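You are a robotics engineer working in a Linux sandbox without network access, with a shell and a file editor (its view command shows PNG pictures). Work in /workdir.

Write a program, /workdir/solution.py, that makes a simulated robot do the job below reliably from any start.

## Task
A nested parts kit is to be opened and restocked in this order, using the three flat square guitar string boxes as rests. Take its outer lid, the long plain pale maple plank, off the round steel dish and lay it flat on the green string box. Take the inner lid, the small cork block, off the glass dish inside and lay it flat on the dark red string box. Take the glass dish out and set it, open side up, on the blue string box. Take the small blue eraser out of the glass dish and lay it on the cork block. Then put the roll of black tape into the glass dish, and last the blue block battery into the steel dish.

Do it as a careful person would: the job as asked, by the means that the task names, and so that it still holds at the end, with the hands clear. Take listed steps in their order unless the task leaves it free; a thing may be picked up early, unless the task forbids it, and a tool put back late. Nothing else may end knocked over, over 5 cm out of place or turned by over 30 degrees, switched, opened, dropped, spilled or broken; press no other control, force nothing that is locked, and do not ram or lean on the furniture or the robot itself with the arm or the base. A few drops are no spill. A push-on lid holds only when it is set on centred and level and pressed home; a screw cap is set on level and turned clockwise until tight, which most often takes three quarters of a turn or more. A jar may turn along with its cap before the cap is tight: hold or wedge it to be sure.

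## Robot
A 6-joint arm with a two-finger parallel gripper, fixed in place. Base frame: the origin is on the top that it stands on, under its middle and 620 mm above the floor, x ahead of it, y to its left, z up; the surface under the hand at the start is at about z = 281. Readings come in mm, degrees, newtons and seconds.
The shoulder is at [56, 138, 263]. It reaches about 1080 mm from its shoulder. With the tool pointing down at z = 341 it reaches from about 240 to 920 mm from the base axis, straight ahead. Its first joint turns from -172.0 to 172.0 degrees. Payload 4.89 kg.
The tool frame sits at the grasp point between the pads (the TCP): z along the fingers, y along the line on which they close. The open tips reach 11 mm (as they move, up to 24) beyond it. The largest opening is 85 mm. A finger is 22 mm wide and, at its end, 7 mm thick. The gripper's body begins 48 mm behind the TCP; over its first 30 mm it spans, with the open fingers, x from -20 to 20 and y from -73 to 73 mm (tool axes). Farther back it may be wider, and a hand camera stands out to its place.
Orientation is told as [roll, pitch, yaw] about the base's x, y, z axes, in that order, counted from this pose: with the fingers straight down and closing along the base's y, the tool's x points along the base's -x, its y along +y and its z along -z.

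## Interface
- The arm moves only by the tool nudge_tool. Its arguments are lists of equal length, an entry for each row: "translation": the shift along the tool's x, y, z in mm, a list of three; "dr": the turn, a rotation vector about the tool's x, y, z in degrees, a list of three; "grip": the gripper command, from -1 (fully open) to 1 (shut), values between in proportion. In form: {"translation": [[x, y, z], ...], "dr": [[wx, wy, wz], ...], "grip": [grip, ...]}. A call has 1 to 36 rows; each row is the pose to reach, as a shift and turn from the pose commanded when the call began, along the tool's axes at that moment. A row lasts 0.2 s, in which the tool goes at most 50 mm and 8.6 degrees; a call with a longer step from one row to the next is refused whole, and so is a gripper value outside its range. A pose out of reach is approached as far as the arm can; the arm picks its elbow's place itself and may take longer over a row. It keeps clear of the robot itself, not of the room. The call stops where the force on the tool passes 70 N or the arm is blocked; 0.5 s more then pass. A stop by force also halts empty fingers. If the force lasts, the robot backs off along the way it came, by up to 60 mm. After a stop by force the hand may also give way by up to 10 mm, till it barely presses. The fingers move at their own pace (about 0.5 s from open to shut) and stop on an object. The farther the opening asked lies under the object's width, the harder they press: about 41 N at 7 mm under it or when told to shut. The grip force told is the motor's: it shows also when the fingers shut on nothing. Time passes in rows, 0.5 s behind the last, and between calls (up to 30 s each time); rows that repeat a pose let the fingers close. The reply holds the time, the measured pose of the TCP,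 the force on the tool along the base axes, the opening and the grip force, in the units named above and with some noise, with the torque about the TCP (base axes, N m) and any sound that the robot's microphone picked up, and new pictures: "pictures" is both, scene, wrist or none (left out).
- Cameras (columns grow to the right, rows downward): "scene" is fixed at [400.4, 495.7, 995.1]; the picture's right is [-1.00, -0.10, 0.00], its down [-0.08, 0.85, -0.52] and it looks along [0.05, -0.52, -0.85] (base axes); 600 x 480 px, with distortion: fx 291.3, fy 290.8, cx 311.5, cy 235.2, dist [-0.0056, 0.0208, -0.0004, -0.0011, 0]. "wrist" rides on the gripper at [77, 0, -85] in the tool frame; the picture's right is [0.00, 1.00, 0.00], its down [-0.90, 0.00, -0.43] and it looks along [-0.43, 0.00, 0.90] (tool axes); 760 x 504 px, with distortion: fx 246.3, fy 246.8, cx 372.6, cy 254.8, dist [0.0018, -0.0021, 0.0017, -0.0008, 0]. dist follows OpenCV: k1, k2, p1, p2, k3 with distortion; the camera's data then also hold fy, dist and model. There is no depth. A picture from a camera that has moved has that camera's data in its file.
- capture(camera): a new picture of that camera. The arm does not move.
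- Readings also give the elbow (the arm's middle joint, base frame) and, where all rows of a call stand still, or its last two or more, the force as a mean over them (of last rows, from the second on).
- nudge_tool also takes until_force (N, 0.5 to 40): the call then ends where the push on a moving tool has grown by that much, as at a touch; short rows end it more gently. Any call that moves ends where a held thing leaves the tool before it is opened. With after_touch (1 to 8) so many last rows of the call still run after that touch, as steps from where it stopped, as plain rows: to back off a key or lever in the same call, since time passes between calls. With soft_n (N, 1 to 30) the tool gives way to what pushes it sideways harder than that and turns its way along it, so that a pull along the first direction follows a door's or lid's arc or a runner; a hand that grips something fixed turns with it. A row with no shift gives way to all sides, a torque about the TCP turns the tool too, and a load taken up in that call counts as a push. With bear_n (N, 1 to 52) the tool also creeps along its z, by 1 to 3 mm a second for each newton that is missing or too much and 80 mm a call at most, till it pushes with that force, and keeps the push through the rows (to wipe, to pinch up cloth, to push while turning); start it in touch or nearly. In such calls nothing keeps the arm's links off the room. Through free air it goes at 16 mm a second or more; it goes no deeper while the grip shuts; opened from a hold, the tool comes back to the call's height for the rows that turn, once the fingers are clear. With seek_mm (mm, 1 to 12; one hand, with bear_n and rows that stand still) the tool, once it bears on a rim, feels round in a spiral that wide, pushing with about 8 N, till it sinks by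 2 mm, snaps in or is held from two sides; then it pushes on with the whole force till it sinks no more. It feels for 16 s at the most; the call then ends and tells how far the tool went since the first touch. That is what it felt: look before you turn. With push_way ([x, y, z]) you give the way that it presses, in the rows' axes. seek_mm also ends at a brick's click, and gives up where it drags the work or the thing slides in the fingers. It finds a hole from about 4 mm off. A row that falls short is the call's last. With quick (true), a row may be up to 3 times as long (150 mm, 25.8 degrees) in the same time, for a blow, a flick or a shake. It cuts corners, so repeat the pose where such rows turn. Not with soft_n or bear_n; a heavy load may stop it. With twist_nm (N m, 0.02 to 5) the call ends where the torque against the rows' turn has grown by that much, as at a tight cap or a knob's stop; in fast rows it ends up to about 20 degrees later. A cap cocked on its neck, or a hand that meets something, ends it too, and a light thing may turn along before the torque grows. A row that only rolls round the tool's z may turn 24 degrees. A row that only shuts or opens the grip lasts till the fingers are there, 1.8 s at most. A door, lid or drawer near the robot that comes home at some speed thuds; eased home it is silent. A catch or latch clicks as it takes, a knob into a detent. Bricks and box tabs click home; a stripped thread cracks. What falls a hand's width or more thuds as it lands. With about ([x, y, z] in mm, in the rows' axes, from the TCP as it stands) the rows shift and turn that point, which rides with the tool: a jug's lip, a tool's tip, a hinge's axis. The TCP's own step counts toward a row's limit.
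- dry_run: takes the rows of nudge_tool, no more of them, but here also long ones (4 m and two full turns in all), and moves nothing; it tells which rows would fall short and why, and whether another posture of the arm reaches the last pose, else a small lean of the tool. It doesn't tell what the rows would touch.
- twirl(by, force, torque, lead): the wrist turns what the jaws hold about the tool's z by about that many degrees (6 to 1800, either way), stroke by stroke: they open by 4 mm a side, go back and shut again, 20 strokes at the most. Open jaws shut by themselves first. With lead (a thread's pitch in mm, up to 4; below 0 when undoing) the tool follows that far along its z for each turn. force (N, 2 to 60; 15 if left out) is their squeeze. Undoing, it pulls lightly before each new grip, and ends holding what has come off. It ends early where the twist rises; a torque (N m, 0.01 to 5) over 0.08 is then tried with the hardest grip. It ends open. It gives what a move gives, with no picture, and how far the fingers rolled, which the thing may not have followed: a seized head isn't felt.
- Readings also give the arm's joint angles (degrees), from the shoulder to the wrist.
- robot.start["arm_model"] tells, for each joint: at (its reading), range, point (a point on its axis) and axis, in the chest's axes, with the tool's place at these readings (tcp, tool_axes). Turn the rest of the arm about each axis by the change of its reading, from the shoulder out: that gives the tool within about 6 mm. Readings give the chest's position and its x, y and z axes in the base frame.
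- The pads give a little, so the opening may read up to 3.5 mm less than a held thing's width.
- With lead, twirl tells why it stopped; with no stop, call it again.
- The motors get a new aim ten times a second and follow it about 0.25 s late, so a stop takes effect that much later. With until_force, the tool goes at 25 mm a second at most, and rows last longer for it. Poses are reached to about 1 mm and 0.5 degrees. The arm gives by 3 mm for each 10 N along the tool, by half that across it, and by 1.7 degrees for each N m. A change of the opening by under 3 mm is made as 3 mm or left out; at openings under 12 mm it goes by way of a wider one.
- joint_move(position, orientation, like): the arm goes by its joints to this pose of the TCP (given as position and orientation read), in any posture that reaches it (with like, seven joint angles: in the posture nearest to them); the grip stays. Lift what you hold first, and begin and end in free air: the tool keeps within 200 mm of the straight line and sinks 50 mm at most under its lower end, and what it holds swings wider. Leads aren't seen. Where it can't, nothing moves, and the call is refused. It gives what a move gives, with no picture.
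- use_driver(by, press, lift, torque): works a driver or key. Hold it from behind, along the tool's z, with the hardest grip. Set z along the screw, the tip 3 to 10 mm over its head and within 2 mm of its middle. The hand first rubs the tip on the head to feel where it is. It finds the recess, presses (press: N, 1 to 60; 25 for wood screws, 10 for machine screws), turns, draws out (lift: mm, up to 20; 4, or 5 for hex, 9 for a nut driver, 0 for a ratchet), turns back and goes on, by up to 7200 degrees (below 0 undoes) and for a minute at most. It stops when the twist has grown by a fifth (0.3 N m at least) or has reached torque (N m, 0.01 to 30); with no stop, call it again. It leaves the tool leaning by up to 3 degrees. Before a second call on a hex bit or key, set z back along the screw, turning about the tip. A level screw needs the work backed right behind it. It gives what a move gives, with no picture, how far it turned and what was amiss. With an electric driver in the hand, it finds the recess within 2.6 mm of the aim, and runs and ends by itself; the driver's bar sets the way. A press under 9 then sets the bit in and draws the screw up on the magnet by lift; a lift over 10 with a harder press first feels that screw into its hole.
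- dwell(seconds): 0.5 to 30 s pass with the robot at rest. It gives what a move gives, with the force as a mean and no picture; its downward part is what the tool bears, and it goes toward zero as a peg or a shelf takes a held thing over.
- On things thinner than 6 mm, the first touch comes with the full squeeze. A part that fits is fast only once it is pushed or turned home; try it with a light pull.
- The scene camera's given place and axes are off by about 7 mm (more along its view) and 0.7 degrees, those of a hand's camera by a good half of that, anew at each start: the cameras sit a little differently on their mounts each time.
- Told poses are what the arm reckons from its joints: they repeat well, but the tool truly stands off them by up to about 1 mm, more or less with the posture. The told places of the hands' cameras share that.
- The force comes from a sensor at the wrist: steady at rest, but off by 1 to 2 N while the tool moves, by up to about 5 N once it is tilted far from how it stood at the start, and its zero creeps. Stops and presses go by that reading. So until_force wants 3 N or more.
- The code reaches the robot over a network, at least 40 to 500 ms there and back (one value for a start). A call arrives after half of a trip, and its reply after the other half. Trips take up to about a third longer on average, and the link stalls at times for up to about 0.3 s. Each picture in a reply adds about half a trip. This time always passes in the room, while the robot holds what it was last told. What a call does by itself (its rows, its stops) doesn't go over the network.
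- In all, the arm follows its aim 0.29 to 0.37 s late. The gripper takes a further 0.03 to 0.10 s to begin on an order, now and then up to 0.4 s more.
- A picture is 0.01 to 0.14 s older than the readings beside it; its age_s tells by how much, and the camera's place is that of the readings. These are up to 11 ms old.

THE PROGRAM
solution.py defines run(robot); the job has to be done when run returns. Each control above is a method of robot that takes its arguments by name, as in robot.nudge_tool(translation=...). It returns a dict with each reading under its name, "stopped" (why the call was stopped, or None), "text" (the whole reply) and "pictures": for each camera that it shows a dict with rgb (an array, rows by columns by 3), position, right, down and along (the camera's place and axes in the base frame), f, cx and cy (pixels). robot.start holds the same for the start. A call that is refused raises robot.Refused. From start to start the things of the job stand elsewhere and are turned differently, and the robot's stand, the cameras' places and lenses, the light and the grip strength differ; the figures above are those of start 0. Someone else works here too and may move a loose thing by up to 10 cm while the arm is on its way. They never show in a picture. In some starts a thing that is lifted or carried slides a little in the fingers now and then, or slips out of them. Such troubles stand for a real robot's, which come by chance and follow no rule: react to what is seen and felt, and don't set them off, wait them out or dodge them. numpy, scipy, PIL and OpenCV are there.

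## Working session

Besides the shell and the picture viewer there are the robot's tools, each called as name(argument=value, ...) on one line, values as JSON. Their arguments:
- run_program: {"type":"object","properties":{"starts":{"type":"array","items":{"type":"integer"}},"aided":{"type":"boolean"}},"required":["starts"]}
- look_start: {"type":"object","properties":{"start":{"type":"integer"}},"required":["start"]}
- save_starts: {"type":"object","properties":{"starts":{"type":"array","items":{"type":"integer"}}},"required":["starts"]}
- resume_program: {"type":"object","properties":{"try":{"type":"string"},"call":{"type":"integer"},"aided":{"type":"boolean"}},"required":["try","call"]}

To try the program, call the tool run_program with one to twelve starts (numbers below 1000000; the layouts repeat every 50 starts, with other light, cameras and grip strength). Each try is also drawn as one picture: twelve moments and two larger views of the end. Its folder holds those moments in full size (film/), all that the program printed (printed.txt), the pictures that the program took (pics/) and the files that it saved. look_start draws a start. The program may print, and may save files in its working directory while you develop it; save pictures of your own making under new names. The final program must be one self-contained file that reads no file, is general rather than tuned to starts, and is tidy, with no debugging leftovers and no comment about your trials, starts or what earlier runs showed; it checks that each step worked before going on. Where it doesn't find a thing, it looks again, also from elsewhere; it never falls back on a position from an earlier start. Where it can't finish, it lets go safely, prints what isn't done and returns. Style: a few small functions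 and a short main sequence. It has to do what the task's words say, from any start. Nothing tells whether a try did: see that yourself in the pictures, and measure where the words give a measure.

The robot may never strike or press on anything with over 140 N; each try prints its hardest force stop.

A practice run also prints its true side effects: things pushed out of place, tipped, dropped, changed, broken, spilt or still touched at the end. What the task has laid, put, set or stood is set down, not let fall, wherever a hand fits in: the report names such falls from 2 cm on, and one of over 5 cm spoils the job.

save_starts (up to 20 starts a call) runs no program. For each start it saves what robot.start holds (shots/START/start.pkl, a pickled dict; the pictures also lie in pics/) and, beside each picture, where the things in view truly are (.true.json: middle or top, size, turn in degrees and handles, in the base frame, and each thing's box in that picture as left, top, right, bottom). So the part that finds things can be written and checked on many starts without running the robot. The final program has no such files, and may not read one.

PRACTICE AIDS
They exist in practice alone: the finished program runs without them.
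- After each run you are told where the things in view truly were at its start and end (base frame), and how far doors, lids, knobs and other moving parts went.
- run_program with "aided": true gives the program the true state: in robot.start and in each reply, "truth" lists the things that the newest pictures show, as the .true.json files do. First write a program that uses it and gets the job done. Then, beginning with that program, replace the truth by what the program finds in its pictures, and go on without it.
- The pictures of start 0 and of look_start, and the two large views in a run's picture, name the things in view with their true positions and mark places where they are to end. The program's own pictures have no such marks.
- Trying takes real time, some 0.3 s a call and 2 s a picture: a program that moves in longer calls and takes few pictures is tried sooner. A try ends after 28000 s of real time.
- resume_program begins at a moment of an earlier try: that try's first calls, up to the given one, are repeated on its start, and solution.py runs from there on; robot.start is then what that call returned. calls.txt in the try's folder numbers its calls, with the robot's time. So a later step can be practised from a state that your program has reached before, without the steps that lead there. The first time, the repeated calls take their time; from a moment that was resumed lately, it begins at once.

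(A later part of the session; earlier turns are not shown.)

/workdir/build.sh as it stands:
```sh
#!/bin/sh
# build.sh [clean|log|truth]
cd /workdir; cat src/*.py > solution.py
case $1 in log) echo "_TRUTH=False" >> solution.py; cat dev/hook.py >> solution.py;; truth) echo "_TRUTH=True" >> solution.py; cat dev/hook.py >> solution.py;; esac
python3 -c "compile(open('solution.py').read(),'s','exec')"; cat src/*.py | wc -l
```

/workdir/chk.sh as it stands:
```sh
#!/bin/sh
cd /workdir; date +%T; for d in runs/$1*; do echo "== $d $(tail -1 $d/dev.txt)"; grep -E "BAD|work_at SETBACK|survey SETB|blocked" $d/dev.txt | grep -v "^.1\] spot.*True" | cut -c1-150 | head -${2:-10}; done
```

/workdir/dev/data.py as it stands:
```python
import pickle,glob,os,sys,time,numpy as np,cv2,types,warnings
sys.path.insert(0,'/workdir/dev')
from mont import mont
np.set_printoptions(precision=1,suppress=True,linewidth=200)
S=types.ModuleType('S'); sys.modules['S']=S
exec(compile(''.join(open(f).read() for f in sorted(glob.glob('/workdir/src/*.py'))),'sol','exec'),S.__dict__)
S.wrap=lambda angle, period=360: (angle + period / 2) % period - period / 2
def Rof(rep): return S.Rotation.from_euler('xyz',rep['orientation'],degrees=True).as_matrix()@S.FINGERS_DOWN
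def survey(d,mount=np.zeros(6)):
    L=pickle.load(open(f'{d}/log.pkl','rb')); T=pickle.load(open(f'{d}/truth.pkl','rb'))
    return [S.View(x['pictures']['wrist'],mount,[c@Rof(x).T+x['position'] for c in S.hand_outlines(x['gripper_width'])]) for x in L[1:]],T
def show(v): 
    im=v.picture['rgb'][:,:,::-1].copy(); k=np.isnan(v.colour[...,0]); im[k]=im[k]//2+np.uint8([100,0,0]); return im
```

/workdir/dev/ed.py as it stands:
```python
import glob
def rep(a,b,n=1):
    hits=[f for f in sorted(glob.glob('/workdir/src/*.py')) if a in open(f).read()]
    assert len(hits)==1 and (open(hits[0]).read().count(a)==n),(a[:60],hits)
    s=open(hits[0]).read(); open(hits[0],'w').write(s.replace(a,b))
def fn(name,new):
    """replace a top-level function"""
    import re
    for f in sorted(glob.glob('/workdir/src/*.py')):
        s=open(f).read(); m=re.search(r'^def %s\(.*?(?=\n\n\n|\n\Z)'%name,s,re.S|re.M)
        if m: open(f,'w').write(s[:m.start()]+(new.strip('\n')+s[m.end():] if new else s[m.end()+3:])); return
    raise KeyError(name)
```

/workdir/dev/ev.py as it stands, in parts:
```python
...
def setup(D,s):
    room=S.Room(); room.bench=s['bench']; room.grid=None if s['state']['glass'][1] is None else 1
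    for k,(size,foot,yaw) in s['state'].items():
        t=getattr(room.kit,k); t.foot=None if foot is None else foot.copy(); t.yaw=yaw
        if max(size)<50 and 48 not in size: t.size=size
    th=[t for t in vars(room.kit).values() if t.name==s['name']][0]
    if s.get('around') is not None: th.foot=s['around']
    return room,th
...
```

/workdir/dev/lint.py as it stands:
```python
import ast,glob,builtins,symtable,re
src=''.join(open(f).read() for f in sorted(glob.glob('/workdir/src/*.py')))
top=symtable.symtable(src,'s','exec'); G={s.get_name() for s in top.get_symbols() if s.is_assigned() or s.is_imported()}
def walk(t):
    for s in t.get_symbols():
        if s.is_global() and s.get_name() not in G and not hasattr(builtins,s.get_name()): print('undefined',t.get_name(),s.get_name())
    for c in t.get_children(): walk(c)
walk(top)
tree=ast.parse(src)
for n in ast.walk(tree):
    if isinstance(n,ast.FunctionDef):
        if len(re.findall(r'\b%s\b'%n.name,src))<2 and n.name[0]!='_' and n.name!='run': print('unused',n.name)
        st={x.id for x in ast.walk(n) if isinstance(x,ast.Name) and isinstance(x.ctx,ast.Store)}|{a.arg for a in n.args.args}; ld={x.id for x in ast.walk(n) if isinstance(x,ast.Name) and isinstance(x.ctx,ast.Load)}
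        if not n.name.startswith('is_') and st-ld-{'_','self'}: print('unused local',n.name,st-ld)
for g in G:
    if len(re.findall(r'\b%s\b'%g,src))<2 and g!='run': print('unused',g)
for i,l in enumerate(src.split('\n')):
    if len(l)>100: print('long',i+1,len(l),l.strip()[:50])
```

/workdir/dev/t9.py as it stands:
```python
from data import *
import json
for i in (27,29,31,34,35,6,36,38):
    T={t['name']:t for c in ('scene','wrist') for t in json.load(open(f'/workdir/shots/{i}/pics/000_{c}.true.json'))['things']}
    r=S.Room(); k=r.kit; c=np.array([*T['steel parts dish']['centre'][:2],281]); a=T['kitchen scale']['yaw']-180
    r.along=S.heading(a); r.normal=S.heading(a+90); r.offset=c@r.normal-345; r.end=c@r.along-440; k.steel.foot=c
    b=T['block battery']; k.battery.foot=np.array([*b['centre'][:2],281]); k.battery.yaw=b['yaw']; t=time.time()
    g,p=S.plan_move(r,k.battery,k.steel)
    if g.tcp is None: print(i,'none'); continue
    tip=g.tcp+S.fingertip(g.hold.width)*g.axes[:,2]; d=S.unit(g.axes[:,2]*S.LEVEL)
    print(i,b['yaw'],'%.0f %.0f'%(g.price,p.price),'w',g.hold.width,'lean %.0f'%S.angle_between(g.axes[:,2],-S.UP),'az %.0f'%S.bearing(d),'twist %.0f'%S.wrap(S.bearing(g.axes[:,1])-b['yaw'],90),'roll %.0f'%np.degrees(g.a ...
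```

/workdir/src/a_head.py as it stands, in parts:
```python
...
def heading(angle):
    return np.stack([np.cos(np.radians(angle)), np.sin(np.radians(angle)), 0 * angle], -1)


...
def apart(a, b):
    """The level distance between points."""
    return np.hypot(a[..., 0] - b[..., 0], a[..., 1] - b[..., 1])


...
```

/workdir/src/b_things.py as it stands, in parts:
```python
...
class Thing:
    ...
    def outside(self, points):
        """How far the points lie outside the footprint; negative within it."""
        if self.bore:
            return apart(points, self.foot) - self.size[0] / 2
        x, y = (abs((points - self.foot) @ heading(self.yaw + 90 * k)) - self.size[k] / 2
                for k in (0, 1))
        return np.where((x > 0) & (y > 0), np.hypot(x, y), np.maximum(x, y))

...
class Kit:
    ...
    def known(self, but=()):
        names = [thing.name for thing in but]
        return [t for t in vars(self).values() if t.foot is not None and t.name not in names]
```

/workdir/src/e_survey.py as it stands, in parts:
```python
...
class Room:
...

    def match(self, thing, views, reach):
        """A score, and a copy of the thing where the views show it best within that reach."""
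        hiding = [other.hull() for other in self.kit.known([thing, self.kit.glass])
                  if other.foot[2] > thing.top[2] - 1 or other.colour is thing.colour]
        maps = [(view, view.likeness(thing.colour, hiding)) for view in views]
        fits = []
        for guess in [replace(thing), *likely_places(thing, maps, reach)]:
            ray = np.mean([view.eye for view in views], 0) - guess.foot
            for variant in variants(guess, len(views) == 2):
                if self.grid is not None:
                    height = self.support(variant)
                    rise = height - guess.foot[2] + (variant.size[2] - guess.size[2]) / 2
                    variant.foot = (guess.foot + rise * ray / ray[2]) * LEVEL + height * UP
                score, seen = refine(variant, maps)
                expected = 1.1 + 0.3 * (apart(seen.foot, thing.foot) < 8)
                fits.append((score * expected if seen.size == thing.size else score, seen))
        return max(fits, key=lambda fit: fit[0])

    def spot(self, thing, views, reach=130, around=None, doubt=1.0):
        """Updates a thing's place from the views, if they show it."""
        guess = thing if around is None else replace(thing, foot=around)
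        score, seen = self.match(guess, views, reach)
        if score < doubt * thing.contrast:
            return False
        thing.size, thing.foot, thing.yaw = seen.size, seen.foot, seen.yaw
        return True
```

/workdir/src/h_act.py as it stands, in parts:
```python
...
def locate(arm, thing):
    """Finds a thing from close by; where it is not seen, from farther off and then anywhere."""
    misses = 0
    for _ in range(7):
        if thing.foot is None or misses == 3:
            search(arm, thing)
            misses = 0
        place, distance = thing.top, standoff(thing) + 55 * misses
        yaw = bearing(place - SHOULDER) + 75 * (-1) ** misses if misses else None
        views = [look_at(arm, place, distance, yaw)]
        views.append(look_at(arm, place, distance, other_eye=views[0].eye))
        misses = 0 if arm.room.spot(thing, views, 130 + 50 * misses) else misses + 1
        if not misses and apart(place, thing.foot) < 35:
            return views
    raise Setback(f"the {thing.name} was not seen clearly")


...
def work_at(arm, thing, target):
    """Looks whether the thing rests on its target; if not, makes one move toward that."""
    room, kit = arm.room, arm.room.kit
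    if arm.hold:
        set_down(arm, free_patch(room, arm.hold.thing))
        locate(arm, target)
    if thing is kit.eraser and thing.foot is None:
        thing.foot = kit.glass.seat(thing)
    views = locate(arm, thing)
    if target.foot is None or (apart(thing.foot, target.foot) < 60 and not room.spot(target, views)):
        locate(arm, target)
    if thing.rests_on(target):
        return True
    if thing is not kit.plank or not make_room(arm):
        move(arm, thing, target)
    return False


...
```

```bash
cd /workdir/dev && python3 - <<'E'
from ed import *
rep('''        thing.size, thing.foot, thing.yaw = seen.size, seen.foot, seen.yaw
        return True
''','''        thing.size, thing.foot, thing.yaw = seen.size, seen.foot, seen.yaw
        return True

    def track_stack(self, thing, views):
        """Where the box or dish under a thing has been moved, moves its load along."""
        for base in self.kit.known([thing]):
            load = [other for other in self.kit.known([base]) if base.outside(other.foot) < 0]
            before = base.foot
            if (thing in load and not base.bite and self.spot(base, views)
                    and apart(before, base.foot) > 8):
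                for other in load:
                    other.foot = other.foot + base.foot - before
''')
rep('''        misses = 0 if arm.room.spot(thing, views, 130 + 50 * misses)''','''        arm.room.track_stack(thing, views)
        misses = 0 if arm.room.spot(thing, views, 130 + 50 * misses)''')
rep('''    if target.foot is None or (apart(thing.foot, target.foot) < 60 and not room.spot(target, views)):
''','''    if target.foot is None or apart(thing.foot, target.foot) < 60 and not room.spot(target, views):
''')
E
cat > t13.py <<'E'
import sys; args=sys.argv[1:]; sys.argv=sys.argv[:1]
from ev import *
def work(d):
    D,view=load(d); out=[]; rng=np.random.default_rng(len(d)+ord(d[-1])); done=set()
    for s in D['spots']:
        if len(s['views'])!=2 or s['call'] in done or not s['truth']: continue
        done.add(s['call']); vs=[view(k,s['mount']) for k in s['views']]
        for r in (0,50,95):
            room,th=setup(D,s); k=room.kit
            b=[b for b in (k.steel,k.green,k.red,k.blue) if b is not th and b.outside(th.foot)<0]
            if not b: continue
            b=b[0]; sh=r*S.heading(rng.uniform(0,360)); b0=b.foot.copy()
            for t in [t for t in k.known() if b.outside(t.foot)<0]: t.foot=t.foot+sh
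            sc=room.match(b,vs,130)[0]
            room.track_stack(th,vs); ok=room.spot(th,vs); t=s['truth']; e=th.foot-[*t['centre'][:2],t['foot_top_z'][0]]
            out.append((r,ok and np.abs(e).max()<4 and S.apart(b0,b.foot)<5,d[-11:],s['call'],th.name,b.name,round(float(sc),2),e,b.foot-b0))
    return out
if __name__=='__main__':
    ds=sorted(sum([glob.glob('/workdir/runs/'+a+'*') for a in args],[]))
    with Pool(2) as p: R=sum(p.map(work,ds,1),[])
    for r in (0,50,95): print(r,sum(x[1] for x in R if x[0]==r),sum(x[0]==r for x in R))
    for x in R:
        if not x[1]: print(*x)
E
OMP_NUM_THREADS=1 python3 t13.py 019 020 | head -40
```

```text
0 207 207
50 200 207
95 185 207
95 False 019_start14 198 maple plank green box 0.34 [ -4.8   0.5 -10.2] [-9.9 92.4  0. ]
95 False 019_start36 52 maple plank steel dish 0.17 [ 84.6 -43.8  -0.5] [ 84.1 -44.1   0. ]
50 False 020_start25 52 maple plank steel dish 0.21 [ 3.   2.5 -8.2] [ 43.1 -25.4   0. ]
95 False 020_start26 52 maple plank steel dish 0.23 [ 84.5 -43.7  -0.2] [ 84.1 -44.1   0. ]
50 False 020_start26 214 maple plank green box 0.04 [-0.1 -4.5 -9.2] [ 40.3 -29.7   0. ]
95 False 020_start26 214 maple plank green box 0.18 [ 0.1 -4.3 -9.2] [ 75.9 -57.1   0. ]
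50 False 020_start37 235 maple plank green box 0.2 [-0.9 -0.4 -0.1] [-50.    0.3   0. ]
95 False 020_start37 235 maple plank green box 0.19 [-0.1  0.  -9.1] [-90.2  29.9   0. ]
95 False 020_start38 52 maple plank steel dish 0.3 [ 81.4 -49.5  -0.6] [ 80.9 -49.9   0. ]
50 False 020_start38 72 maple plank steel dish 0.17 [ 3.7 -4.9 -8.6] [-47.   17.1   0. ]
95 False 020_start38 72 maple plank steel dish 0.19 [-94.4  -2.3  -0.6] [-95.   -1.8   0. ]
50 False 020_start39 52 maple plank steel dish 0.21 [ 3.6  1.8 -8.2] [ 30.6 -39.5   0. ]
50 False 020_start39 75 maple plank green box 0.18 [ 1.9  2.  -0.2] [-42.   27.2   0. ]
95 False 020_start54 195 maple plank green box 0.16 [-3.4 -2.6 -9.1] [ 36.1 -87.9   0. ]
95 False 020_start57 75 maple plank green box 0.13 [ 7.8 -1.4 -9.5] [15.5 93.7  0. ]
95 False 020_start57 196 maple plank green box 0.18 [-87.8  29.4  -0.5] [-90.2  29.9   0. ]
95 False 020_start58 52 maple plank steel dish 0.08 [ 81.2 -47.8   0. ] [ 80.9 -49.9   0. ]
95 False 020_start58 75 maple plank green box 0.19 [-0.3  0.7 -9. ] [-95.   -1.8   0. ]
95 False 020_start58 209 battery steel dish 0.93 [67.  91.4 -5. ] [0.8 0.2 0. ]
95 False 020_start58 213 maple plank green box 0.52 [ 0.7  6.4 -9. ] [ 78.3 -34.8   0. ]
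95 False 020_start62 52 maple plank steel dish 0.13 [-49.6 -81.9  -1.3] [-48.7 -81.5   0. ]
95 False 020_start62 195 maple plank green box 0.19 [ -0.1  -2.5 -10.3] [47.8 82.1  0. ]
95 False 020_start68 52 maple plank steel dish 0.29 [ 80.5 -50.    0.1] [ 80.9 -49.9   0. ]
95 False 020_start68 75 maple plank green box 0.13 [-2.   1.8 -8.9] [-95.   -1.8   0. ]
95 False 020_start68 214 maple plank green box 0.21 [ 83.5 -44.9   0.1] [ 84.1 -44.1   0. ]
95 False 020_start73 52 maple plank steel dish 0.18 [-37.9 -87.5   0.2] [-39.1 -86.6   0. ]
50 False 020_start73 213 maple plank green box 0.0 [ 5.5 -3.6 -8.8] [-15.8 -47.4   0. ]
95 False 020_start83 52 maple plank steel dish 0.21 [-38.7 -86.2  -0.4] [-39.1 -86.6   0. ]
95 False 020_start83 126 glass dish steel dish 0.9 [14.  93.2 -0.4] [13.7 94.9  0. ]
```

```bash
cd /workdir/dev && python3 - <<'E'
from ed import *
rep('''            before = base.foot
            if (thing in load and not base.bite and self.spot(base, views)
                    and apart(before, base.foot) > 8):
                for other in load:
                    other.foot = other.foot + base.foot - before
''','''            if base.bite or thing not in load:
                continue
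            score, seen = max((self.match(base, views, 130, but) for but in ((), load)),
                              key=lambda fit: fit[0])
            if score > base.contrast and apart(seen.foot, base.foot) > 10:
                for other in load + [base]:
                    other.foot = other.foot + seen.foot - base.foot
''')
rep('''def match(self, thing, views, reach):''','''def match(self, thing, views, reach, but=()):''')
rep('''self.kit.known([thing, self.kit.glass])''','''self.kit.known([thing, self.kit.glass, *but])''')
E
OMP_NUM_THREADS=1 python3 t13.py 019 020 | head -40
```

```text
0 207 207
50 207 207
95 205 207
95 False 020_start58 209 battery steel dish 0.93 [67.  91.4 -5. ] [0.8 0.2 0. ]
95 False 020_start83 126 glass dish steel dish 0.9 [14.  93.2 -0.4] [13.7 94.9  0. ]
```

```bash
cd /workdir && ./build.sh log && python3 dev/lint.py; cd dev && timeout 300 python3 t9.py 2>&1 | tail -12
```

```text
1225
undefined top self
27 62.0 60 62 w 17 lean 48 az 27 twist -35 roll 0 tip beyond 10.0 z 18.7 0.2s
29 51.0 113 115 w 26 lean 54 az -19 twist 20 roll 0 tip beyond -5.8 z 30.7 0.1s
31 116.0 107 109 w 17 lean 54 az -19 twist -45 roll 0 tip beyond 0.5 z 26.2 0.1s
34 -143.0 66 70 w 17 lean 54 az 17 twist -20 roll 0 tip beyond 4.7 z 23.1 0.2s
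35 -98.0 59 60 w 26 lean 48 az 2 twist 10 roll 0 tip beyond 2.4 z 25.6 0.1s
6 -70.0 55 58 w 17 lean 42 az -35 twist 35 roll 0 tip beyond 10.6 z 17.0 0.2s
36 -179.0 20 20 w 17 lean 36 az -4 twist -5 roll 0 tip beyond 9.2 z 17.0 0.1s
38 -82.0 13 13 w 17 lean 42 az -82 twist 0 roll 0 tip beyond 10.6 z 17.0 0.1s
```

run_program(starts=[84,87,79,81,85,100,101,103,105,106,110,128], aided=true)

```text
start 84: the program ran to its end; ended at 485 s after 216 calls; force stops 0; side effects: parts dish was pushed out of place; picture: runs/021_start84/film.png
truly, at the start (base frame, mm): maple blank middle [680.0, 200.0, 342.0], turned 180.0 degrees; green string box middle [519.0, 58.0, 286.0], turned 93.0 degrees; red string box middle [731.0, 402.0, 286.0], turned 164.0 degrees; glass dish middle [680.0, 200.0, 307.0], turned 180.0 degrees; blue string box middle [605.0, 341.0, 286.0], turned 2.0 degrees; black insulating tape middle [943.0, 34.0, 290.0], turned -172.0 degrees; block battery middle [1098.0, 198.0, 305.0], turned -143.0 degrees; steel parts dish middle [680.0, 200.0, 302.0], turned 180.0 degrees; kitchen scale tare button middle [305.0, 86.0, 300.0], slid to -0.0 (shut 0.0, open 2.0)
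truly, at the end (base frame, mm): maple blank middle [532.0, 67.0, 301.0], turned 123.0 degrees; green string box middle [519.0, 58.0, 285.0], turned 93.0 degrees; cork sanding block middle [731.0, 402.0, 296.0], turned -165.0 degrees; red string box middle [731.0, 402.0, 286.0], turned 164.0 degrees; glass dish middle [606.0, 343.0, 302.0], turned -161.0 degrees; blue string box middle [605.0, 341.0, 286.0], turned 2.0 degrees; blue fret eraser middle [731.0, 402.0, 304.0], turned -159.0 degrees; black insulating tape middle [608.0, 339.0, 303.0], turned -164.0 degrees; block battery middle [629.0, 207.0, 319.0], turned -41.0 degrees; steel parts dish middle [629.0, 205.0, 302.0], turned 174.0 degrees; yellow polishing cloth middle [907.0, 297.0, 283.0], its own corners [[967.0, 387.0, 282.0], [815.0, 357.0, 283.0], [853.0, 209.0, 284.0], [999.0, 237.0, 283.0]], 97% lying open; lab beaker middle [515.0, -70.0, 329.0], turned 180.0 degrees; kitchen scale tare button middle [305.0, 86.0, 300.0], slid to -0.0 (shut 0.0, open 2.0); spare control knob middle [920.0, 100.0, 288.0], turned 180.0 degrees
truly, parts that move: kitchen scale tare button slides from 0 (shut) to 2 (open) mm: -0 at the start, -0 to -0 on the way, -0 at the end; white jig wire turns from -8 (shut) to 22 (open) degrees: 12 at the start, 12 to 12 on the way, 12 at the end; red pliers handle turns from 0 (shut) to 32 (open) degrees: -0 at the start, -0 to -0 on the way, -0 at the end

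start 87: the program ran to its end; ended at 454 s after 213 calls; force stops 0; side effects: none; picture: runs/021_start87/film.png
truly, at the start (base frame, mm): maple blank middle [250.0, -680.0, 342.0], turned 90.0 degrees; green string box middle [71.0, -793.0, 286.0], turned -55.0 degrees; red string box middle [460.0, -657.0, 286.0], turned -6.0 degrees; glass dish middle [250.0, -680.0, 307.0], turned 90.0 degrees; blue string box middle [379.0, -492.0, 286.0], turned -130.0 degrees; black insulating tape middle [211.0, -833.0, 290.0], turned 177.0 degrees; block battery middle [93.0, -894.0, 305.0], turned -4.0 degrees; steel parts dish middle [250.0, -680.0, 302.0], turned 90.0 degrees; kitchen scale tare button middle [136.0, -305.0, 300.0], slid to -0.0 (shut 0.0, open 2.0); kitchen scale middle [50.0, -360.0, 290.0], turned 90.0 degrees
truly, at the end (base frame, mm): maple blank middle [69.0, -791.0, 301.0], turned 66.0 degrees; green string box middle [71.0, -793.0, 286.0], turned -55.0 degrees; cork sanding block middle [460.0, -658.0, 296.0], turned 105.0 degrees; red string box middle [460.0, -657.0, 286.0], turned -6.0 degrees; glass dish middle [379.0, -491.0, 302.0], turned 151.0 degrees; blue string box middle [379.0, -492.0, 286.0], turned -130.0 degrees; blue fret eraser middle [460.0, -655.0, 304.0], turned 122.0 degrees; black insulating tape middle [383.0, -493.0, 303.0], turned -153.0 degrees; block battery middle [250.0, -680.0, 319.0], turned -61.0 degrees; steel parts dish middle [250.0, -680.0, 302.0], turned 90.0 degrees; kitchen scale tare button middle [136.0, -305.0, 300.0], slid to -0.0 (shut 0.0, open 2.0); kitchen scale middle [50.0, -360.0, 290.0], turned 90.0 degrees
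truly, parts that move: kitchen scale tare button slides from 0 (shut) to 2 (open) mm: -0 at the start, -0 to -0 on the way, -0 at the end; red pliers handle turns from 0 (shut) to 32 (open) degrees: -0 at the start, -0 to -0 on the way, -0 at the end; white jig wire turns from -8 (shut) to 22 (open) degrees: 12 at the start, 12 to 12 on the way, 12 at the end

start 79: the program ran to its end; ended at 1597 s after 813 calls; force stops 0; side effects: glass dish tipped; glass dish doesn't lie flat; glass dish was let fall 3 cm into its place; picture: runs/021_start79/film.png
truly, at the start (base frame, mm): maple blank middle [680.0, 200.0, 342.0], turned 180.0 degrees; green string box middle [649.0, -8.0, 286.0], turned -94.0 degrees; red string box middle [698.0, 375.0, 286.0], turned -85.0 degrees; glass dish middle [680.0, 200.0, 307.0], turned 180.0 degrees; blue string box middle [460.0, 234.0, 286.0], turned 1.0 degrees; black insulating tape middle [865.0, 3.0, 290.0], turned -14.0 degrees; block battery middle [1108.0, -14.0, 305.0], turned 51.0 degrees; steel parts dish middle [680.0, 200.0, 302.0], turned 180.0 degrees; lab beaker middle [515.0, -70.0, 329.0], turned 180.0 degrees; kitchen scale middle [360.0, 0.0, 290.0], turned 180.0 degrees; kitchen scale tare button middle [305.0, 86.0, 300.0], slid to -0.0 (shut 0.0, open 2.0)
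truly, at the end (base frame, mm): maple blank middle [651.0, -6.0, 301.0], turned 168.0 degrees; green string box middle [649.0, -8.0, 285.0], turned -94.0 degrees; cork sanding block middle [699.0, 375.0, 296.0], turned -164.0 degrees; red string box middle [698.0, 375.0, 286.0], turned -85.0 degrees; glass dish middle [599.0, 248.0, 318.0], turned -150.0 degrees; blue string box middle [460.0, 234.0, 286.0], turned 1.0 degrees; blue fret eraser middle [589.0, 258.0, 292.0], turned -131.0 degrees; black insulating tape middle [865.0, 3.0, 290.0], turned -14.0 degrees; block battery middle [1108.0, -14.0, 305.0], turned 51.0 degrees; steel parts dish middle [680.0, 200.0, 302.0], turned 180.0 degrees; kitchen scale middle [360.0, 0.0, 290.0], turned 180.0 degrees; kitchen scale tare button middle [305.0, 86.0, 300.0], slid to -0.0 (shut 0.0, open 2.0); lab beaker middle [515.0, -70.0, 329.0], turned 180.0 degrees
truly, parts that move: kitchen scale tare button slides from 0 (shut) to 2 (open) mm: -0 at the start, -0 to -0 on the way, -0 at the end; white jig wire turns from -8 (shut) to 22 (open) degrees: 12 at the start, 12 to 12 on the way, 12 at the end; red pliers handle turns from 0 (shut) to 32 (open) degrees: -0 at the start, -0 to -0 on the way, -0 at the end
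Setback: the glass dish slipped out of the fingers.
Setback: the glass dish was not found.
Setback: the glass dish was not found.
Setback: the glass dish was not found.
Setback: the glass dish was not found.
Setback: the glass dish was not found.
Setback: the glass dish was not found.
Setback: the glass dish was not found.
Setback: the glass dish was not found.
Setback: the glass dish was not found.
Setback: the glass dish was not found.
Setback: the glass dish was not found.
Setback: the glass dish was not found.
Setback: the glass dish was not found.
Not done: the glass dish was not seen to rest on the blue box.
Not done: the eraser was not seen to rest on the cork block.
Not done: the tape was not seen to rest on the glass dish.
Not done: the battery was not seen to rest on the steel dish.

start 81: the program ran to its end; ended at 558 s after 256 calls; force stops 0; side effects: none; picture: runs/021_start81/film.png
truly, at the start (base frame, mm): maple blank middle [680.0, 200.0, 342.0], turned 180.0 degrees; green string box middle [539.0, 72.0, 286.0], turned -86.0 degrees; red string box middle [721.0, 409.0, 286.0], turned -55.0 degrees; glass dish middle [680.0, 200.0, 307.0], turned 180.0 degrees; blue string box middle [488.0, 232.0, 286.0], turned -88.0 degrees; black insulating tape middle [886.0, 33.0, 290.0], turned -107.0 degrees; block battery middle [1101.0, -16.0, 305.0], turned 116.0 degrees; steel parts dish middle [680.0, 200.0, 302.0], turned 180.0 degrees; kitchen scale tare button middle [305.0, 86.0, 300.0], slid to -0.0 (shut 0.0, open 2.0); kitchen scale middle [360.0, 0.0, 290.0], turned 180.0 degrees; lab beaker middle [515.0, -70.0, 329.0], turned 180.0 degrees
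truly, at the end (base frame, mm): maple blank middle [577.0, 45.0, 301.0], turned 137.0 degrees; green string box middle [572.0, 50.0, 285.0], turned -86.0 degrees; cork sanding block middle [722.0, 409.0, 296.0], turned 180.0 degrees; red string box middle [721.0, 409.0, 286.0], turned -55.0 degrees; glass dish middle [488.0, 235.0, 302.0], turned -179.0 degrees; blue string box middle [488.0, 232.0, 286.0], turned -88.0 degrees; blue fret eraser middle [722.0, 409.0, 304.0], turned -179.0 degrees; black insulating tape middle [487.0, 231.0, 303.0], turned -99.0 degrees; block battery middle [684.0, 194.0, 319.0], turned 135.0 degrees; steel parts dish middle [680.0, 200.0, 302.0], turned 180.0 degrees; kitchen scale tare button middle [305.0, 86.0, 300.0], slid to -0.0 (shut 0.0, open 2.0); kitchen scale middle [360.0, 0.0, 290.0], turned 180.0 degrees
truly, parts that move: kitchen scale tare button slides from 0 (shut) to 2 (open) mm: -0 at the start, -0 to -0 on the way, -0 at the end; red pliers handle turns from 0 (shut) to 32 (open) degrees: -0 at the start, -0 to -0 on the way, -0 at the end; white jig wire turns from -8 (shut) to 22 (open) degrees: 12 at the start, 12 to 12 on the way, 12 at the end
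Setback: the fingers missed the tape.

start 85: the program ran to its end; ended at 492 s after 210 calls; force stops 0; side effects: none; picture: runs/021_start85/film.png
truly, at the start (base frame, mm): maple blank middle [680.0, 150.0, 342.0], turned 180.0 degrees; green string box middle [737.0, -41.0, 286.0], turned 159.0 degrees; red string box middle [504.0, 359.0, 286.0], turned 179.0 degrees; glass dish middle [680.0, 150.0, 307.0], turned 180.0 degrees; blue string box middle [471.0, 150.0, 286.0], turned 31.0 degrees; black insulating tape middle [864.0, 78.0, 290.0], turned -17.0 degrees; block battery middle [1100.0, 159.0, 305.0], turned -98.0 degrees; steel parts dish middle [680.0, 150.0, 302.0], turned 180.0 degrees; lab beaker middle [515.0, -120.0, 329.0], turned 180.0 degrees; kitchen scale middle [360.0, -50.0, 290.0], turned 180.0 degrees; kitchen scale tare button middle [305.0, 36.0, 300.0], slid to -0.0 (shut 0.0, open 2.0)
truly, at the end (base frame, mm): maple blank middle [738.0, -39.0, 301.0], turned 171.0 degrees; green string box middle [737.0, -41.0, 285.0], turned 159.0 degrees; cork sanding block middle [506.0, 359.0, 296.0], turned -165.0 degrees; red string box middle [504.0, 359.0, 286.0], turned 179.0 degrees; glass dish middle [472.0, 149.0, 302.0], turned -165.0 degrees; blue string box middle [471.0, 150.0, 286.0], turned 31.0 degrees; blue fret eraser middle [519.0, 362.0, 304.0], turned -165.0 degrees; black insulating tape middle [471.0, 152.0, 303.0], turned -8.0 degrees; block battery middle [679.0, 151.0, 319.0], turned -85.0 degrees; steel parts dish middle [680.0, 150.0, 302.0], turned 180.0 degrees; kitchen scale tare button middle [305.0, 36.0, 300.0], slid to -0.0 (shut 0.0, open 2.0); kitchen scale middle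 [360.0, -50.0, 290.0], turned 180.0 degrees; lab beaker middle [515.0, -120.0, 329.0], turned 180.0 degrees
truly, parts that move: kitchen scale tare button slides from 0 (shut) to 2 (open) mm: -0 at the start, -0 to -0 on the way, -0 at the end; red pliers handle turns from 0 (shut) to 32 (open) degrees: -0 at the start, -0 to -0 on the way, -0 at the end; white jig wire turns from -8 (shut) to 22 (open) degrees: 12 at the start, 12 to 12 on the way, 12 at the end
Setback: the eraser slipped out of the fingers.

start 100: the program ran to its end; ended at 525 s after 239 calls; force stops 0; side effects: none; picture: runs/021_start100/film.png
truly, at the start (base frame, mm): maple blank middle [680.0, 200.0, 342.0], turned 180.0 degrees; green string box middle [630.0, -80.0, 286.0], turned -71.0 degrees; red string box middle [679.0, 380.0, 286.0], turned 57.0 degrees; glass dish middle [680.0, 200.0, 307.0], turned 180.0 degrees; blue string box middle [516.0, 406.0, 286.0], turned -61.0 degrees; black insulating tape middle [743.0, 39.0, 290.0], turned -18.0 degrees; block battery middle [946.0, 12.0, 305.0], turned 71.0 degrees; steel parts dish middle [680.0, 200.0, 302.0], turned 180.0 degrees; lab beaker middle [515.0, -70.0, 329.0], turned 180.0 degrees; kitchen scale middle [360.0, 0.0, 290.0], turned 180.0 degrees; kitchen scale tare button middle [305.0, 86.0, 300.0], slid to -0.0 (shut 0.0, open 2.0)
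truly, at the end (base frame, mm): maple blank middle [632.0, -26.0, 301.0], turned 153.0 degrees; green string box middle [630.0, -40.0, 285.0], turned -69.0 degrees; cork sanding block middle [680.0, 381.0, 296.0], turned -165.0 degrees; red string box middle [679.0, 380.0, 286.0], turned 57.0 degrees; glass dish middle [516.0, 407.0, 302.0], turned -149.0 degrees; blue string box middle [516.0, 406.0, 286.0], turned -61.0 degrees; blue fret eraser middle [680.0, 381.0, 304.0], turned -150.0 degrees; black insulating tape middle [514.0, 404.0, 303.0], turned -33.0 degrees; steel parts dish middle [680.0, 200.0, 302.0], turned 180.0 degrees
truly, parts that move: kitchen scale tare button slides from 0 (shut) to 2 (open) mm: -0 at the start, -0 to -0 on the way, -0 at the end; red pliers handle turns from 0 (shut) to 32 (open) degrees: -0 at the start, -0 to -0 on the way, -0 at the end; white jig wire turns from -8 (shut) to 22 (open) degrees: 12 at the start, 12 to 12 on the way, 12 at the end

start 101: the program ran to its end; ended at 573 s after 261 calls; force stops 0; side effects: none; picture: runs/021_start101/film.png
truly, at the start (base frame, mm): maple blank middle [680.0, 200.0, 342.0], turned 180.0 degrees; green string box middle [670.0, -92.0, 286.0], turned 87.0 degrees; red string box middle [729.0, 389.0, 286.0], turned -103.0 degrees; glass dish middle [680.0, 200.0, 307.0], turned 180.0 degrees; blue string box middle [478.0, 260.0, 286.0], turned -131.0 degrees; black insulating tape middle [792.0, -47.0, 290.0], turned 78.0 degrees; block battery middle [962.0, -33.0, 305.0], turned 35.0 degrees; steel parts dish middle [680.0, 200.0, 302.0], turned 180.0 degrees; kitchen scale tare button middle [305.0, 86.0, 300.0], slid to -0.0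 (shut 0.0, open 2.0); kitchen scale middle [360.0, 0.0, 290.0], turned 180.0 degrees
truly, at the end (base frame, mm): maple blank middle [686.0, -40.0, 301.0], turned 159.0 degrees; green string box middle [681.0, -52.0, 285.0], turned 89.0 degrees; cork sanding block middle [729.0, 389.0, 296.0], turned -165.0 degrees; red string box middle [729.0, 389.0, 286.0], turned -103.0 degrees; glass dish middle [478.0, 258.0, 302.0], turned -148.0 degrees; blue string box middle [478.0, 260.0, 286.0], turned -131.0 degrees; blue fret eraser middle [729.0, 388.0, 304.0], turned -148.0 degrees; black insulating tape middle [476.0, 253.0, 303.0], turned 119.0 degrees; block battery middle [680.0, 199.0, 319.0], turned 91.0 degrees; steel parts dish middle [680.0, 200.0, 302.0], turned 180.0 degrees; kitchen scale tare button middle [305.0, 86.0, 300.0], slid to -0.0 (shut 0.0, open 2.0); lab beaker middle [515.0, -70.0, 329.0], turned 180.0 degrees; kitchen scale middle [360.0, 0.0, 290.0], turned 180.0 degrees; yellow polishing cloth middle [907.0, 297.0, 283.0], its own corners [[967.0, 387.0, 282.0], [815.0, 357.0, 283.0], [853.0, 209.0, 284.0], [999.0, 237.0, 283.0]], 97% lying open
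truly, parts that move: kitchen scale tare button slides from 0 (shut) to 2 (open) mm: -0 at the start, -0 to -0 on the way, -0 at the end; red pliers handle turns from 0 (shut) to 32 (open) degrees: -0 at the start, -0 to -0 on the way, -0 at the end; white jig wire turns from -8 (shut) to 22 (open) degrees: 12 at the start, 12 to 12 on the way, 12 at the end

start 103: the program ran to its end; ended at 472 s after 212 calls; force stops 0; side effects: none; picture: runs/021_start103/film.png
truly, at the start (base frame, mm): maple blank middle [250.0, -680.0, 342.0], turned 90.0 degrees; green string box middle [89.0, -616.0, 286.0], turned -11.0 degrees; red string box middle [456.0, -724.0, 286.0], turned 66.0 degrees; glass dish middle [250.0, -680.0, 307.0], turned 90.0 degrees; blue string box middle [310.0, -491.0, 286.0], turned -12.0 degrees; black insulating tape middle [207.0, -836.0, 290.0], turned -11.0 degrees; block battery middle [17.0, -848.0, 305.0], turned 17.0 degrees; steel parts dish middle [250.0, -680.0, 302.0], turned 90.0 degrees; kitchen scale tare button middle [136.0, -305.0, 300.0], slid to -0.0 (shut 0.0, open 2.0)
truly, at the end (base frame, mm): maple blank middle [90.0, -615.0, 301.0], turned 84.0 degrees; green string box middle [89.0, -616.0, 286.0], turned -11.0 degrees; cork sanding block middle [456.0, -724.0, 296.0], turned 105.0 degrees; red string box middle [456.0, -724.0, 286.0], turned 66.0 degrees; glass dish middle [310.0, -491.0, 302.0], turned 90.0 degrees; blue string box middle [310.0, -491.0, 286.0], turned -12.0 degrees; blue fret eraser middle [455.0, -724.0, 304.0], turned 105.0 degrees; black insulating tape middle [313.0, -492.0, 303.0], turned 20.0 degrees; block battery middle [249.0, -680.0, 319.0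], turned 94.0 degrees; steel parts dish middle [250.0, -680.0, 302.0], turned 90.0 degrees; lab beaker middle [-20.0, -515.0, 329.0], turned 90.0 degrees; kitchen scale tare button middle [136.0, -305.0, 300.0], slid to -0.0 (shut 0.0, open 2.0); kitchen scale middle [50.0, -360.0, 290.0], turned 90.0 degrees; yellow polishing cloth middle [347.0, -907.0, 283.0], its own corners [[437.0, -966.0, 282.0], [408.0, -814.0, 283.0], [260.0, -853.0, 284.0], [288.0, -999.0, 283.0]], 97% lying open
truly, parts that move: kitchen scale tare button slides from 0 (shut) to 2 (open) mm: -0 at the start, -0 to -0 on the way, -0 at the end; red pliers handle turns from 0 (shut) to 32 (open) degrees: -0 at the start, -0 to -0 on the way, -0 at the end; white jig wire turns from -8 (shut) to 22 (open) degrees: 12 at the start, 12 to 12 on the way, 12 at the end

start 105: the program ran to its end; ended at 503 s after 218 calls; force stops 0; side effects: none; picture: runs/021_start105/film.png
truly, at the start (base frame, mm): maple blank middle [680.0, 200.0, 342.0], turned 180.0 degrees; green string box middle [666.0, -47.0, 286.0], turned 129.0 degrees; red string box middle [712.0, 360.0, 286.0], turned 30.0 degrees; glass dish middle [680.0, 200.0, 307.0], turned 180.0 degrees; blue string box middle [363.0, 312.0, 286.0], turned 94.0 degrees; black insulating tape middle [938.0, 161.0, 290.0], turned -20.0 degrees; block battery middle [981.0, -3.0, 305.0], turned -156.0 degrees; steel parts dish middle [680.0, 200.0, 302.0], turned 180.0 degrees; kitchen scale tare button middle [305.0, 86.0, 300.0], slid to -0.0 (shut 0.0, open 2.0); kitchen scale middle [360.0, 0.0, 290.0], turned 180.0 degrees
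truly, at the end (base frame, mm): maple blank middle [669.0, -34.0, 301.0], turned 156.0 degrees; green string box middle [666.0, -47.0, 285.0], turned 129.0 degrees; cork sanding block middle [713.0, 360.0, 296.0], turned -165.0 degrees; red string box middle [712.0, 360.0, 286.0], turned 30.0 degrees; glass dish middle [364.0, 312.0, 302.0], turned -139.0 degrees; blue string box middle [363.0, 312.0, 286.0], turned 94.0 degrees; blue fret eraser middle [713.0, 361.0, 304.0], turned -162.0 degrees; black insulating tape middle [366.0, 309.0, 303.0], turned -34.0 degrees; block battery middle [681.0, 201.0, 319.0], turned -96.0 degrees; steel parts dish middle [680.0, 200.0, 302.0], turned 180.0 degrees; kitchen scale middle [360.0, 0.0, 290.0], turned 180.0 degrees
truly, parts that move: kitchen scale tare button slides from 0 (shut) to 2 (open) mm: -0 at the start, -0 to -0 on the way, -0 at the end; red pliers handle turns from 0 (shut) to 32 (open) degrees: -0 at the start, -0 to -0 on the way, -0 at the end; white jig wire turns from -8 (shut) to 22 (open) degrees: 12 at the start, 12 to 12 on the way, 12 at the end

start 106: the program ran to its end; ended at 554 s after 253 calls; force stops 0; side effects: spare knob was pushed out of place; picture: runs/021_start106/film.png
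truly, at the start (base frame, mm): maple blank middle [680.0, 200.0, 342.0], turned 180.0 degrees; green string box middle [666.0, -12.0, 286.0], turned 168.0 degrees; red string box middle [729.0, 399.0, 286.0], turned -75.0 degrees; glass dish middle [680.0, 200.0, 307.0], turned 180.0 degrees; blue string box middle [540.0, 259.0, 286.0], turned -177.0 degrees; black insulating tape middle [916.0, -5.0, 290.0], turned 157.0 degrees; block battery middle [1057.0, -2.0, 305.0], turned -70.0 degrees; steel parts dish middle [680.0, 200.0, 302.0], turned 180.0 degrees; lab beaker middle [515.0, -70.0, 329.0], turned 180.0 degrees; kitchen scale middle [360.0, 0.0, 290.0], turned 180.0 degrees; kitchen scale tare button middle [305.0, 86.0, 300.0], slid to -0.0 (shut 0.0, open 2.0)
truly, at the end (base frame, mm): maple blank middle [668.0, -11.0, 301.0], turned 147.0 degrees; green string box middle [666.0, -12.0, 285.0], turned 168.0 degrees; cork sanding block middle [730.0, 399.0, 296.0], turned -165.0 degrees; red string box middle [729.0, 399.0, 286.0], turned -75.0 degrees; glass dish middle [541.0, 259.0, 302.0], turned 179.0 degrees; blue string box middle [540.0, 259.0, 286.0], turned -177.0 degrees; blue fret eraser middle [730.0, 398.0, 304.0], turned -166.0 degrees; black insulating tape middle [542.0, 256.0, 303.0], turned -145.0 degrees; block battery middle [681.0, 200.0, 308.0], turned 23.0 degrees; steel parts dish middle [680.0, 200.0, 302.0], turned 180.0 degrees; lab beaker middle [515.0, -70.0, 329.0], turned 180.0 degrees; kitchen scale tare button middle [305.0, 86.0, 300.0], slid to -0.0 (shut 0.0, open 2.0); kitchen scale middle [360.0, 0.0, 290.0], turned 180.0 degrees; spare control knob middle [897.0, 104.0, 288.0], turned 155.0 degrees;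 yellow polishing cloth middle [907.0, 297.0, 283.0], its own corners [[967.0, 387.0, 282.0], [815.0, 357.0, 283.0], [853.0, 209.0, 284.0], [999.0, 237.0, 283.0]], 97% lying open
truly, parts that move: kitchen scale tare button slides from 0 (shut) to 2 (open) mm: -0 at the start, -0 to -0 on the way, -0 at the end; red pliers handle turns from 0 (shut) to 32 (open) degrees: -0 at the start, -0 to -0 on the way, -0 at the end; white jig wire turns from -8 (shut) to 22 (open) degrees: 12 at the start, 12 to 12 on the way, 12 at the end
Setback: the battery slipped out of the fingers.

start 110: the program ran to its end; ended at 431 s after 212 calls; force stops 0; side effects: none; picture: runs/021_start110/film.png
truly, at the start (base frame, mm): maple blank middle [680.0, 200.0, 342.0], turned 180.0 degrees; green string box middle [702.0, -41.0, 286.0], turned 111.0 degrees; red string box middle [521.0, 305.0, 286.0], turned -95.0 degrees; glass dish middle [680.0, 200.0, 307.0], turned 180.0 degrees; blue string box middle [366.0, 331.0, 286.0], turned 150.0 degrees; black insulating tape middle [829.0, 96.0, 290.0], turned 43.0 degrees; block battery middle [930.0, 12.0, 305.0], turned -75.0 degrees; steel parts dish middle [680.0, 200.0, 302.0], turned 180.0 degrees; lab beaker middle [515.0, -70.0, 329.0], turned 180.0 degrees; kitchen scale middle [360.0, 0.0, 290.0], turned 180.0 degrees; kitchen scale tare button middle [305.0, 86.0, 300.0], slid to -0.0 (shut 0.0, open 2.0)
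truly, at the end (base frame, mm): maple blank middle [704.0, -38.0, 301.0], turned 159.0 degrees; green string box middle [702.0, -41.0, 285.0], turned 111.0 degrees; cork sanding block middle [522.0, 306.0, 296.0], turned -165.0 degrees; red string box middle [521.0, 305.0, 286.0], turned -95.0 degrees; glass dish middle [365.0, 334.0, 302.0], turned -148.0 degrees; blue string box middle [366.0, 331.0, 286.0], turned 150.0 degrees; blue fret eraser middle [522.0, 307.0, 304.0], turned -149.0 degrees; black insulating tape middle [364.0, 331.0, 303.0], turned 40.0 degrees; block battery middle [679.0, 200.0, 319.0], turned -2.0 degrees; steel parts dish middle [680.0, 200.0, 302.0], turned 180.0 degrees; kitchen scale tare button middle [305.0, 86.0, 300.0], slid to -0.0 (shut 0.0, open 2.0)
truly, parts that move: kitchen scale tare button slides from 0 (shut) to 2 (open) mm: -0 at the start, -0 to -0 on the way, -0 at the end; red pliers handle turns from 0 (shut) to 32 (open) degrees: -0 at the start, -0 to -0 on the way, -0 at the end; white jig wire turns from -8 (shut) to 22 (open) degrees: 12 at the start, 12 to 12 on the way, 12 at the end

start 128: the program ran to its end; ended at 481 s after 229 calls; force stops 0; side effects: none; picture: runs/021_start128/film.png
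truly, at the start (base frame, mm): maple blank middle [680.0, 200.0, 342.0], turned 180.0 degrees; green string box middle [527.0, 69.0, 286.0], turned -80.0 degrees; red string box middle [751.0, 394.0, 286.0], turned -162.0 degrees; glass dish middle [680.0, 200.0, 307.0], turned 180.0 degrees; blue string box middle [610.0, 387.0, 286.0], turned -178.0 degrees; black insulating tape middle [957.0, 28.0, 290.0], turned -112.0 degrees; block battery middle [861.0, 93.0, 305.0], turned 17.0 degrees; steel parts dish middle [680.0, 200.0, 302.0], turned 180.0 degrees; kitchen scale tare button middle [305.0, 86.0, 300.0], slid to -0.0 (shut 0.0, open 2.0)
truly, at the end (base frame, mm): maple blank middle [531.0, 69.0, 301.0], turned 123.0 degrees; green string box middle [527.0, 69.0, 285.0], turned -80.0 degrees; cork sanding block middle [752.0, 394.0, 296.0], turned -165.0 degrees; red string box middle [751.0, 394.0, 286.0], turned -162.0 degrees; glass dish middle [612.0, 388.0, 302.0], turned -151.0 degrees; blue string box middle [610.0, 387.0, 286.0], turned -178.0 degrees; blue fret eraser middle [750.0, 393.0, 304.0], turned -151.0 degrees; black insulating tape middle [613.0, 384.0, 303.0], turned -81.0 degrees; steel parts dish middle [680.0, 200.0, 302.0], turned 180.0 degrees; yellow polishing cloth middle [907.0, 297.0, 283.0], its own corners [[967.0, 387.0, 282.0], [815.0, 357.0, 283.0], [853.0, 209.0, 284.0], [999.0, 237.0, 283.0]], 97% lying open
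truly, parts that move: kitchen scale tare button slides from 0 (shut) to 2 (open) mm: -0 at the start, -0 to -0 on the way, -0 at the end; red pliers handle turns from 0 (shut) to 32 (open) degrees: -0 at the start, -0 to -0 on the way, -0 at the end; white jig wire turns from -8 (shut) to 22 (open) degrees: 12 at the start, 12 to 12 on the way, 12 at the end
```

```bash
cd /workdir && ./chk.sh 021 8
```

```text
04:17:44
== runs/021_start100 [239] end clock 525.4 real 1068
[1] spot red box 1 False 0.35 None 0 (100, 100, 9) BAD
[3] spot red box 1 True 0.92 [683.  385.1 281. ] 56 (100, 100, 9) err [4.  5.1 0. ] yaw -1 tilt 0 BAD
== runs/021_start101 [261] end clock 573.0 real 1139
== runs/021_start103 [212] end clock 471.9 real 958
== runs/021_start105 [218] end clock 502.9 real 992
[1] spot red box 1 False 0.36 None 0 (100, 100, 9) BAD
[3] spot red box 1 True 0.82 [720.9 357.7 281. ] 30 (100, 100, 9) err [ 8.9 -2.3  0. ] yaw -0 tilt 0 BAD
[106] spot glass dish 1 False 0.14 [679.8 200.  294.9] 0 (84, 84, 24) err [-1.2 -0.  -0.1] yaw 0 tilt 0 BAD
== runs/021_start106 [253] end clock 553.5 real 1088
[1] spot red box 1 False 0.37 None 0 (100, 100, 9) BAD
[3] spot red box 1 True 0.74 [734.3 392.  281. ] 16 (100, 100, 9) err [ 5.3 -7.   0. ] yaw 1 tilt 0 BAD
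[106] spot glass dish 1 False 0.08 [680.7 199.5 295. ] 0 (84, 84, 24) err [ 0.7 -0.5  0. ] yaw 0 tilt 0 BAD
[198] spot battery 1 True 0.81 [1060.4   -4.2  281. ] 120 (26, 17, 45) err [ 3.4 -2.2  0. ] yaw 10 tilt 0 BAD
[204] work_at SETBACK the battery slipped out of the fingers
== runs/021_start110 [212] end clock 431.0 real 886
== runs/021_start128 [229] end clock 480.9 real 958
== runs/021_start79 [813] end clock 1597.2 real 3181
[110] work_at SETBACK the glass dish slipped out of the fingers
[114] spot glass dish 2 False 0.05 [542.3 266.9 280.8] 174 (84, 84, 24) err [-56.7  18.9  14.8] yaw 0 tilt 50 BAD
[118] spot glass dish 2 False 0.04 [542.3 266.9 280.8] 174 (84, 84, 24) err [-56.7  18.9  14.8] yaw 0 tilt 50 BAD
[122] spot glass dish 2 False 0.05 [542.3 266.9 280.8] 174 (84, 84, 24) err [-56.7  18.9  14.8] yaw 0 tilt 50 BAD
[164] spot glass dish 20 False 0.07 [542.3 266.9 280.8] 174 (84, 84, 24) err [-56.7  18.9  14.8] yaw 0 tilt 50 BAD
[164] work_at SETBACK the glass dish was not found
[168] spot glass dish 2 False 0.06 [542.3 266.9 280.8] 174 (84, 84, 24) err [-56.7  18.9  14.8] yaw 0 tilt 50 BAD
[172] spot glass dish 2 False 0.04 [542.3 266.9 280.8] 174 (84, 84, 24) err [-56.7  18.9  14.8] yaw 0 tilt 50 BAD
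== runs/021_start81 [256] end clock 558.0 real 1078
[184] work_at SETBACK the fingers missed the tape
== runs/021_start84 [216] end clock 484.9 real 948
[1] spot red box 1 False 0.33 None 0 (100, 100, 9) BAD
[3] spot red box 1 True 0.61 [735.8 402.  281. ] 74 (100, 100, 9) err [4.8 0.  0. ] yaw 0 tilt 0 BAD
== runs/021_start85 [210] end clock 491.6 real 952
[104] spot glass dish 1 False 0.14 [679.4 149.2 294.3] -0 (84, 84, 24) err [-0.6  0.2 -0.7] yaw 0 tilt 0 BAD
[139] work_at SETBACK the eraser slipped out of the fingers
== runs/021_start87 [213] end clock 454.3 real 957
```

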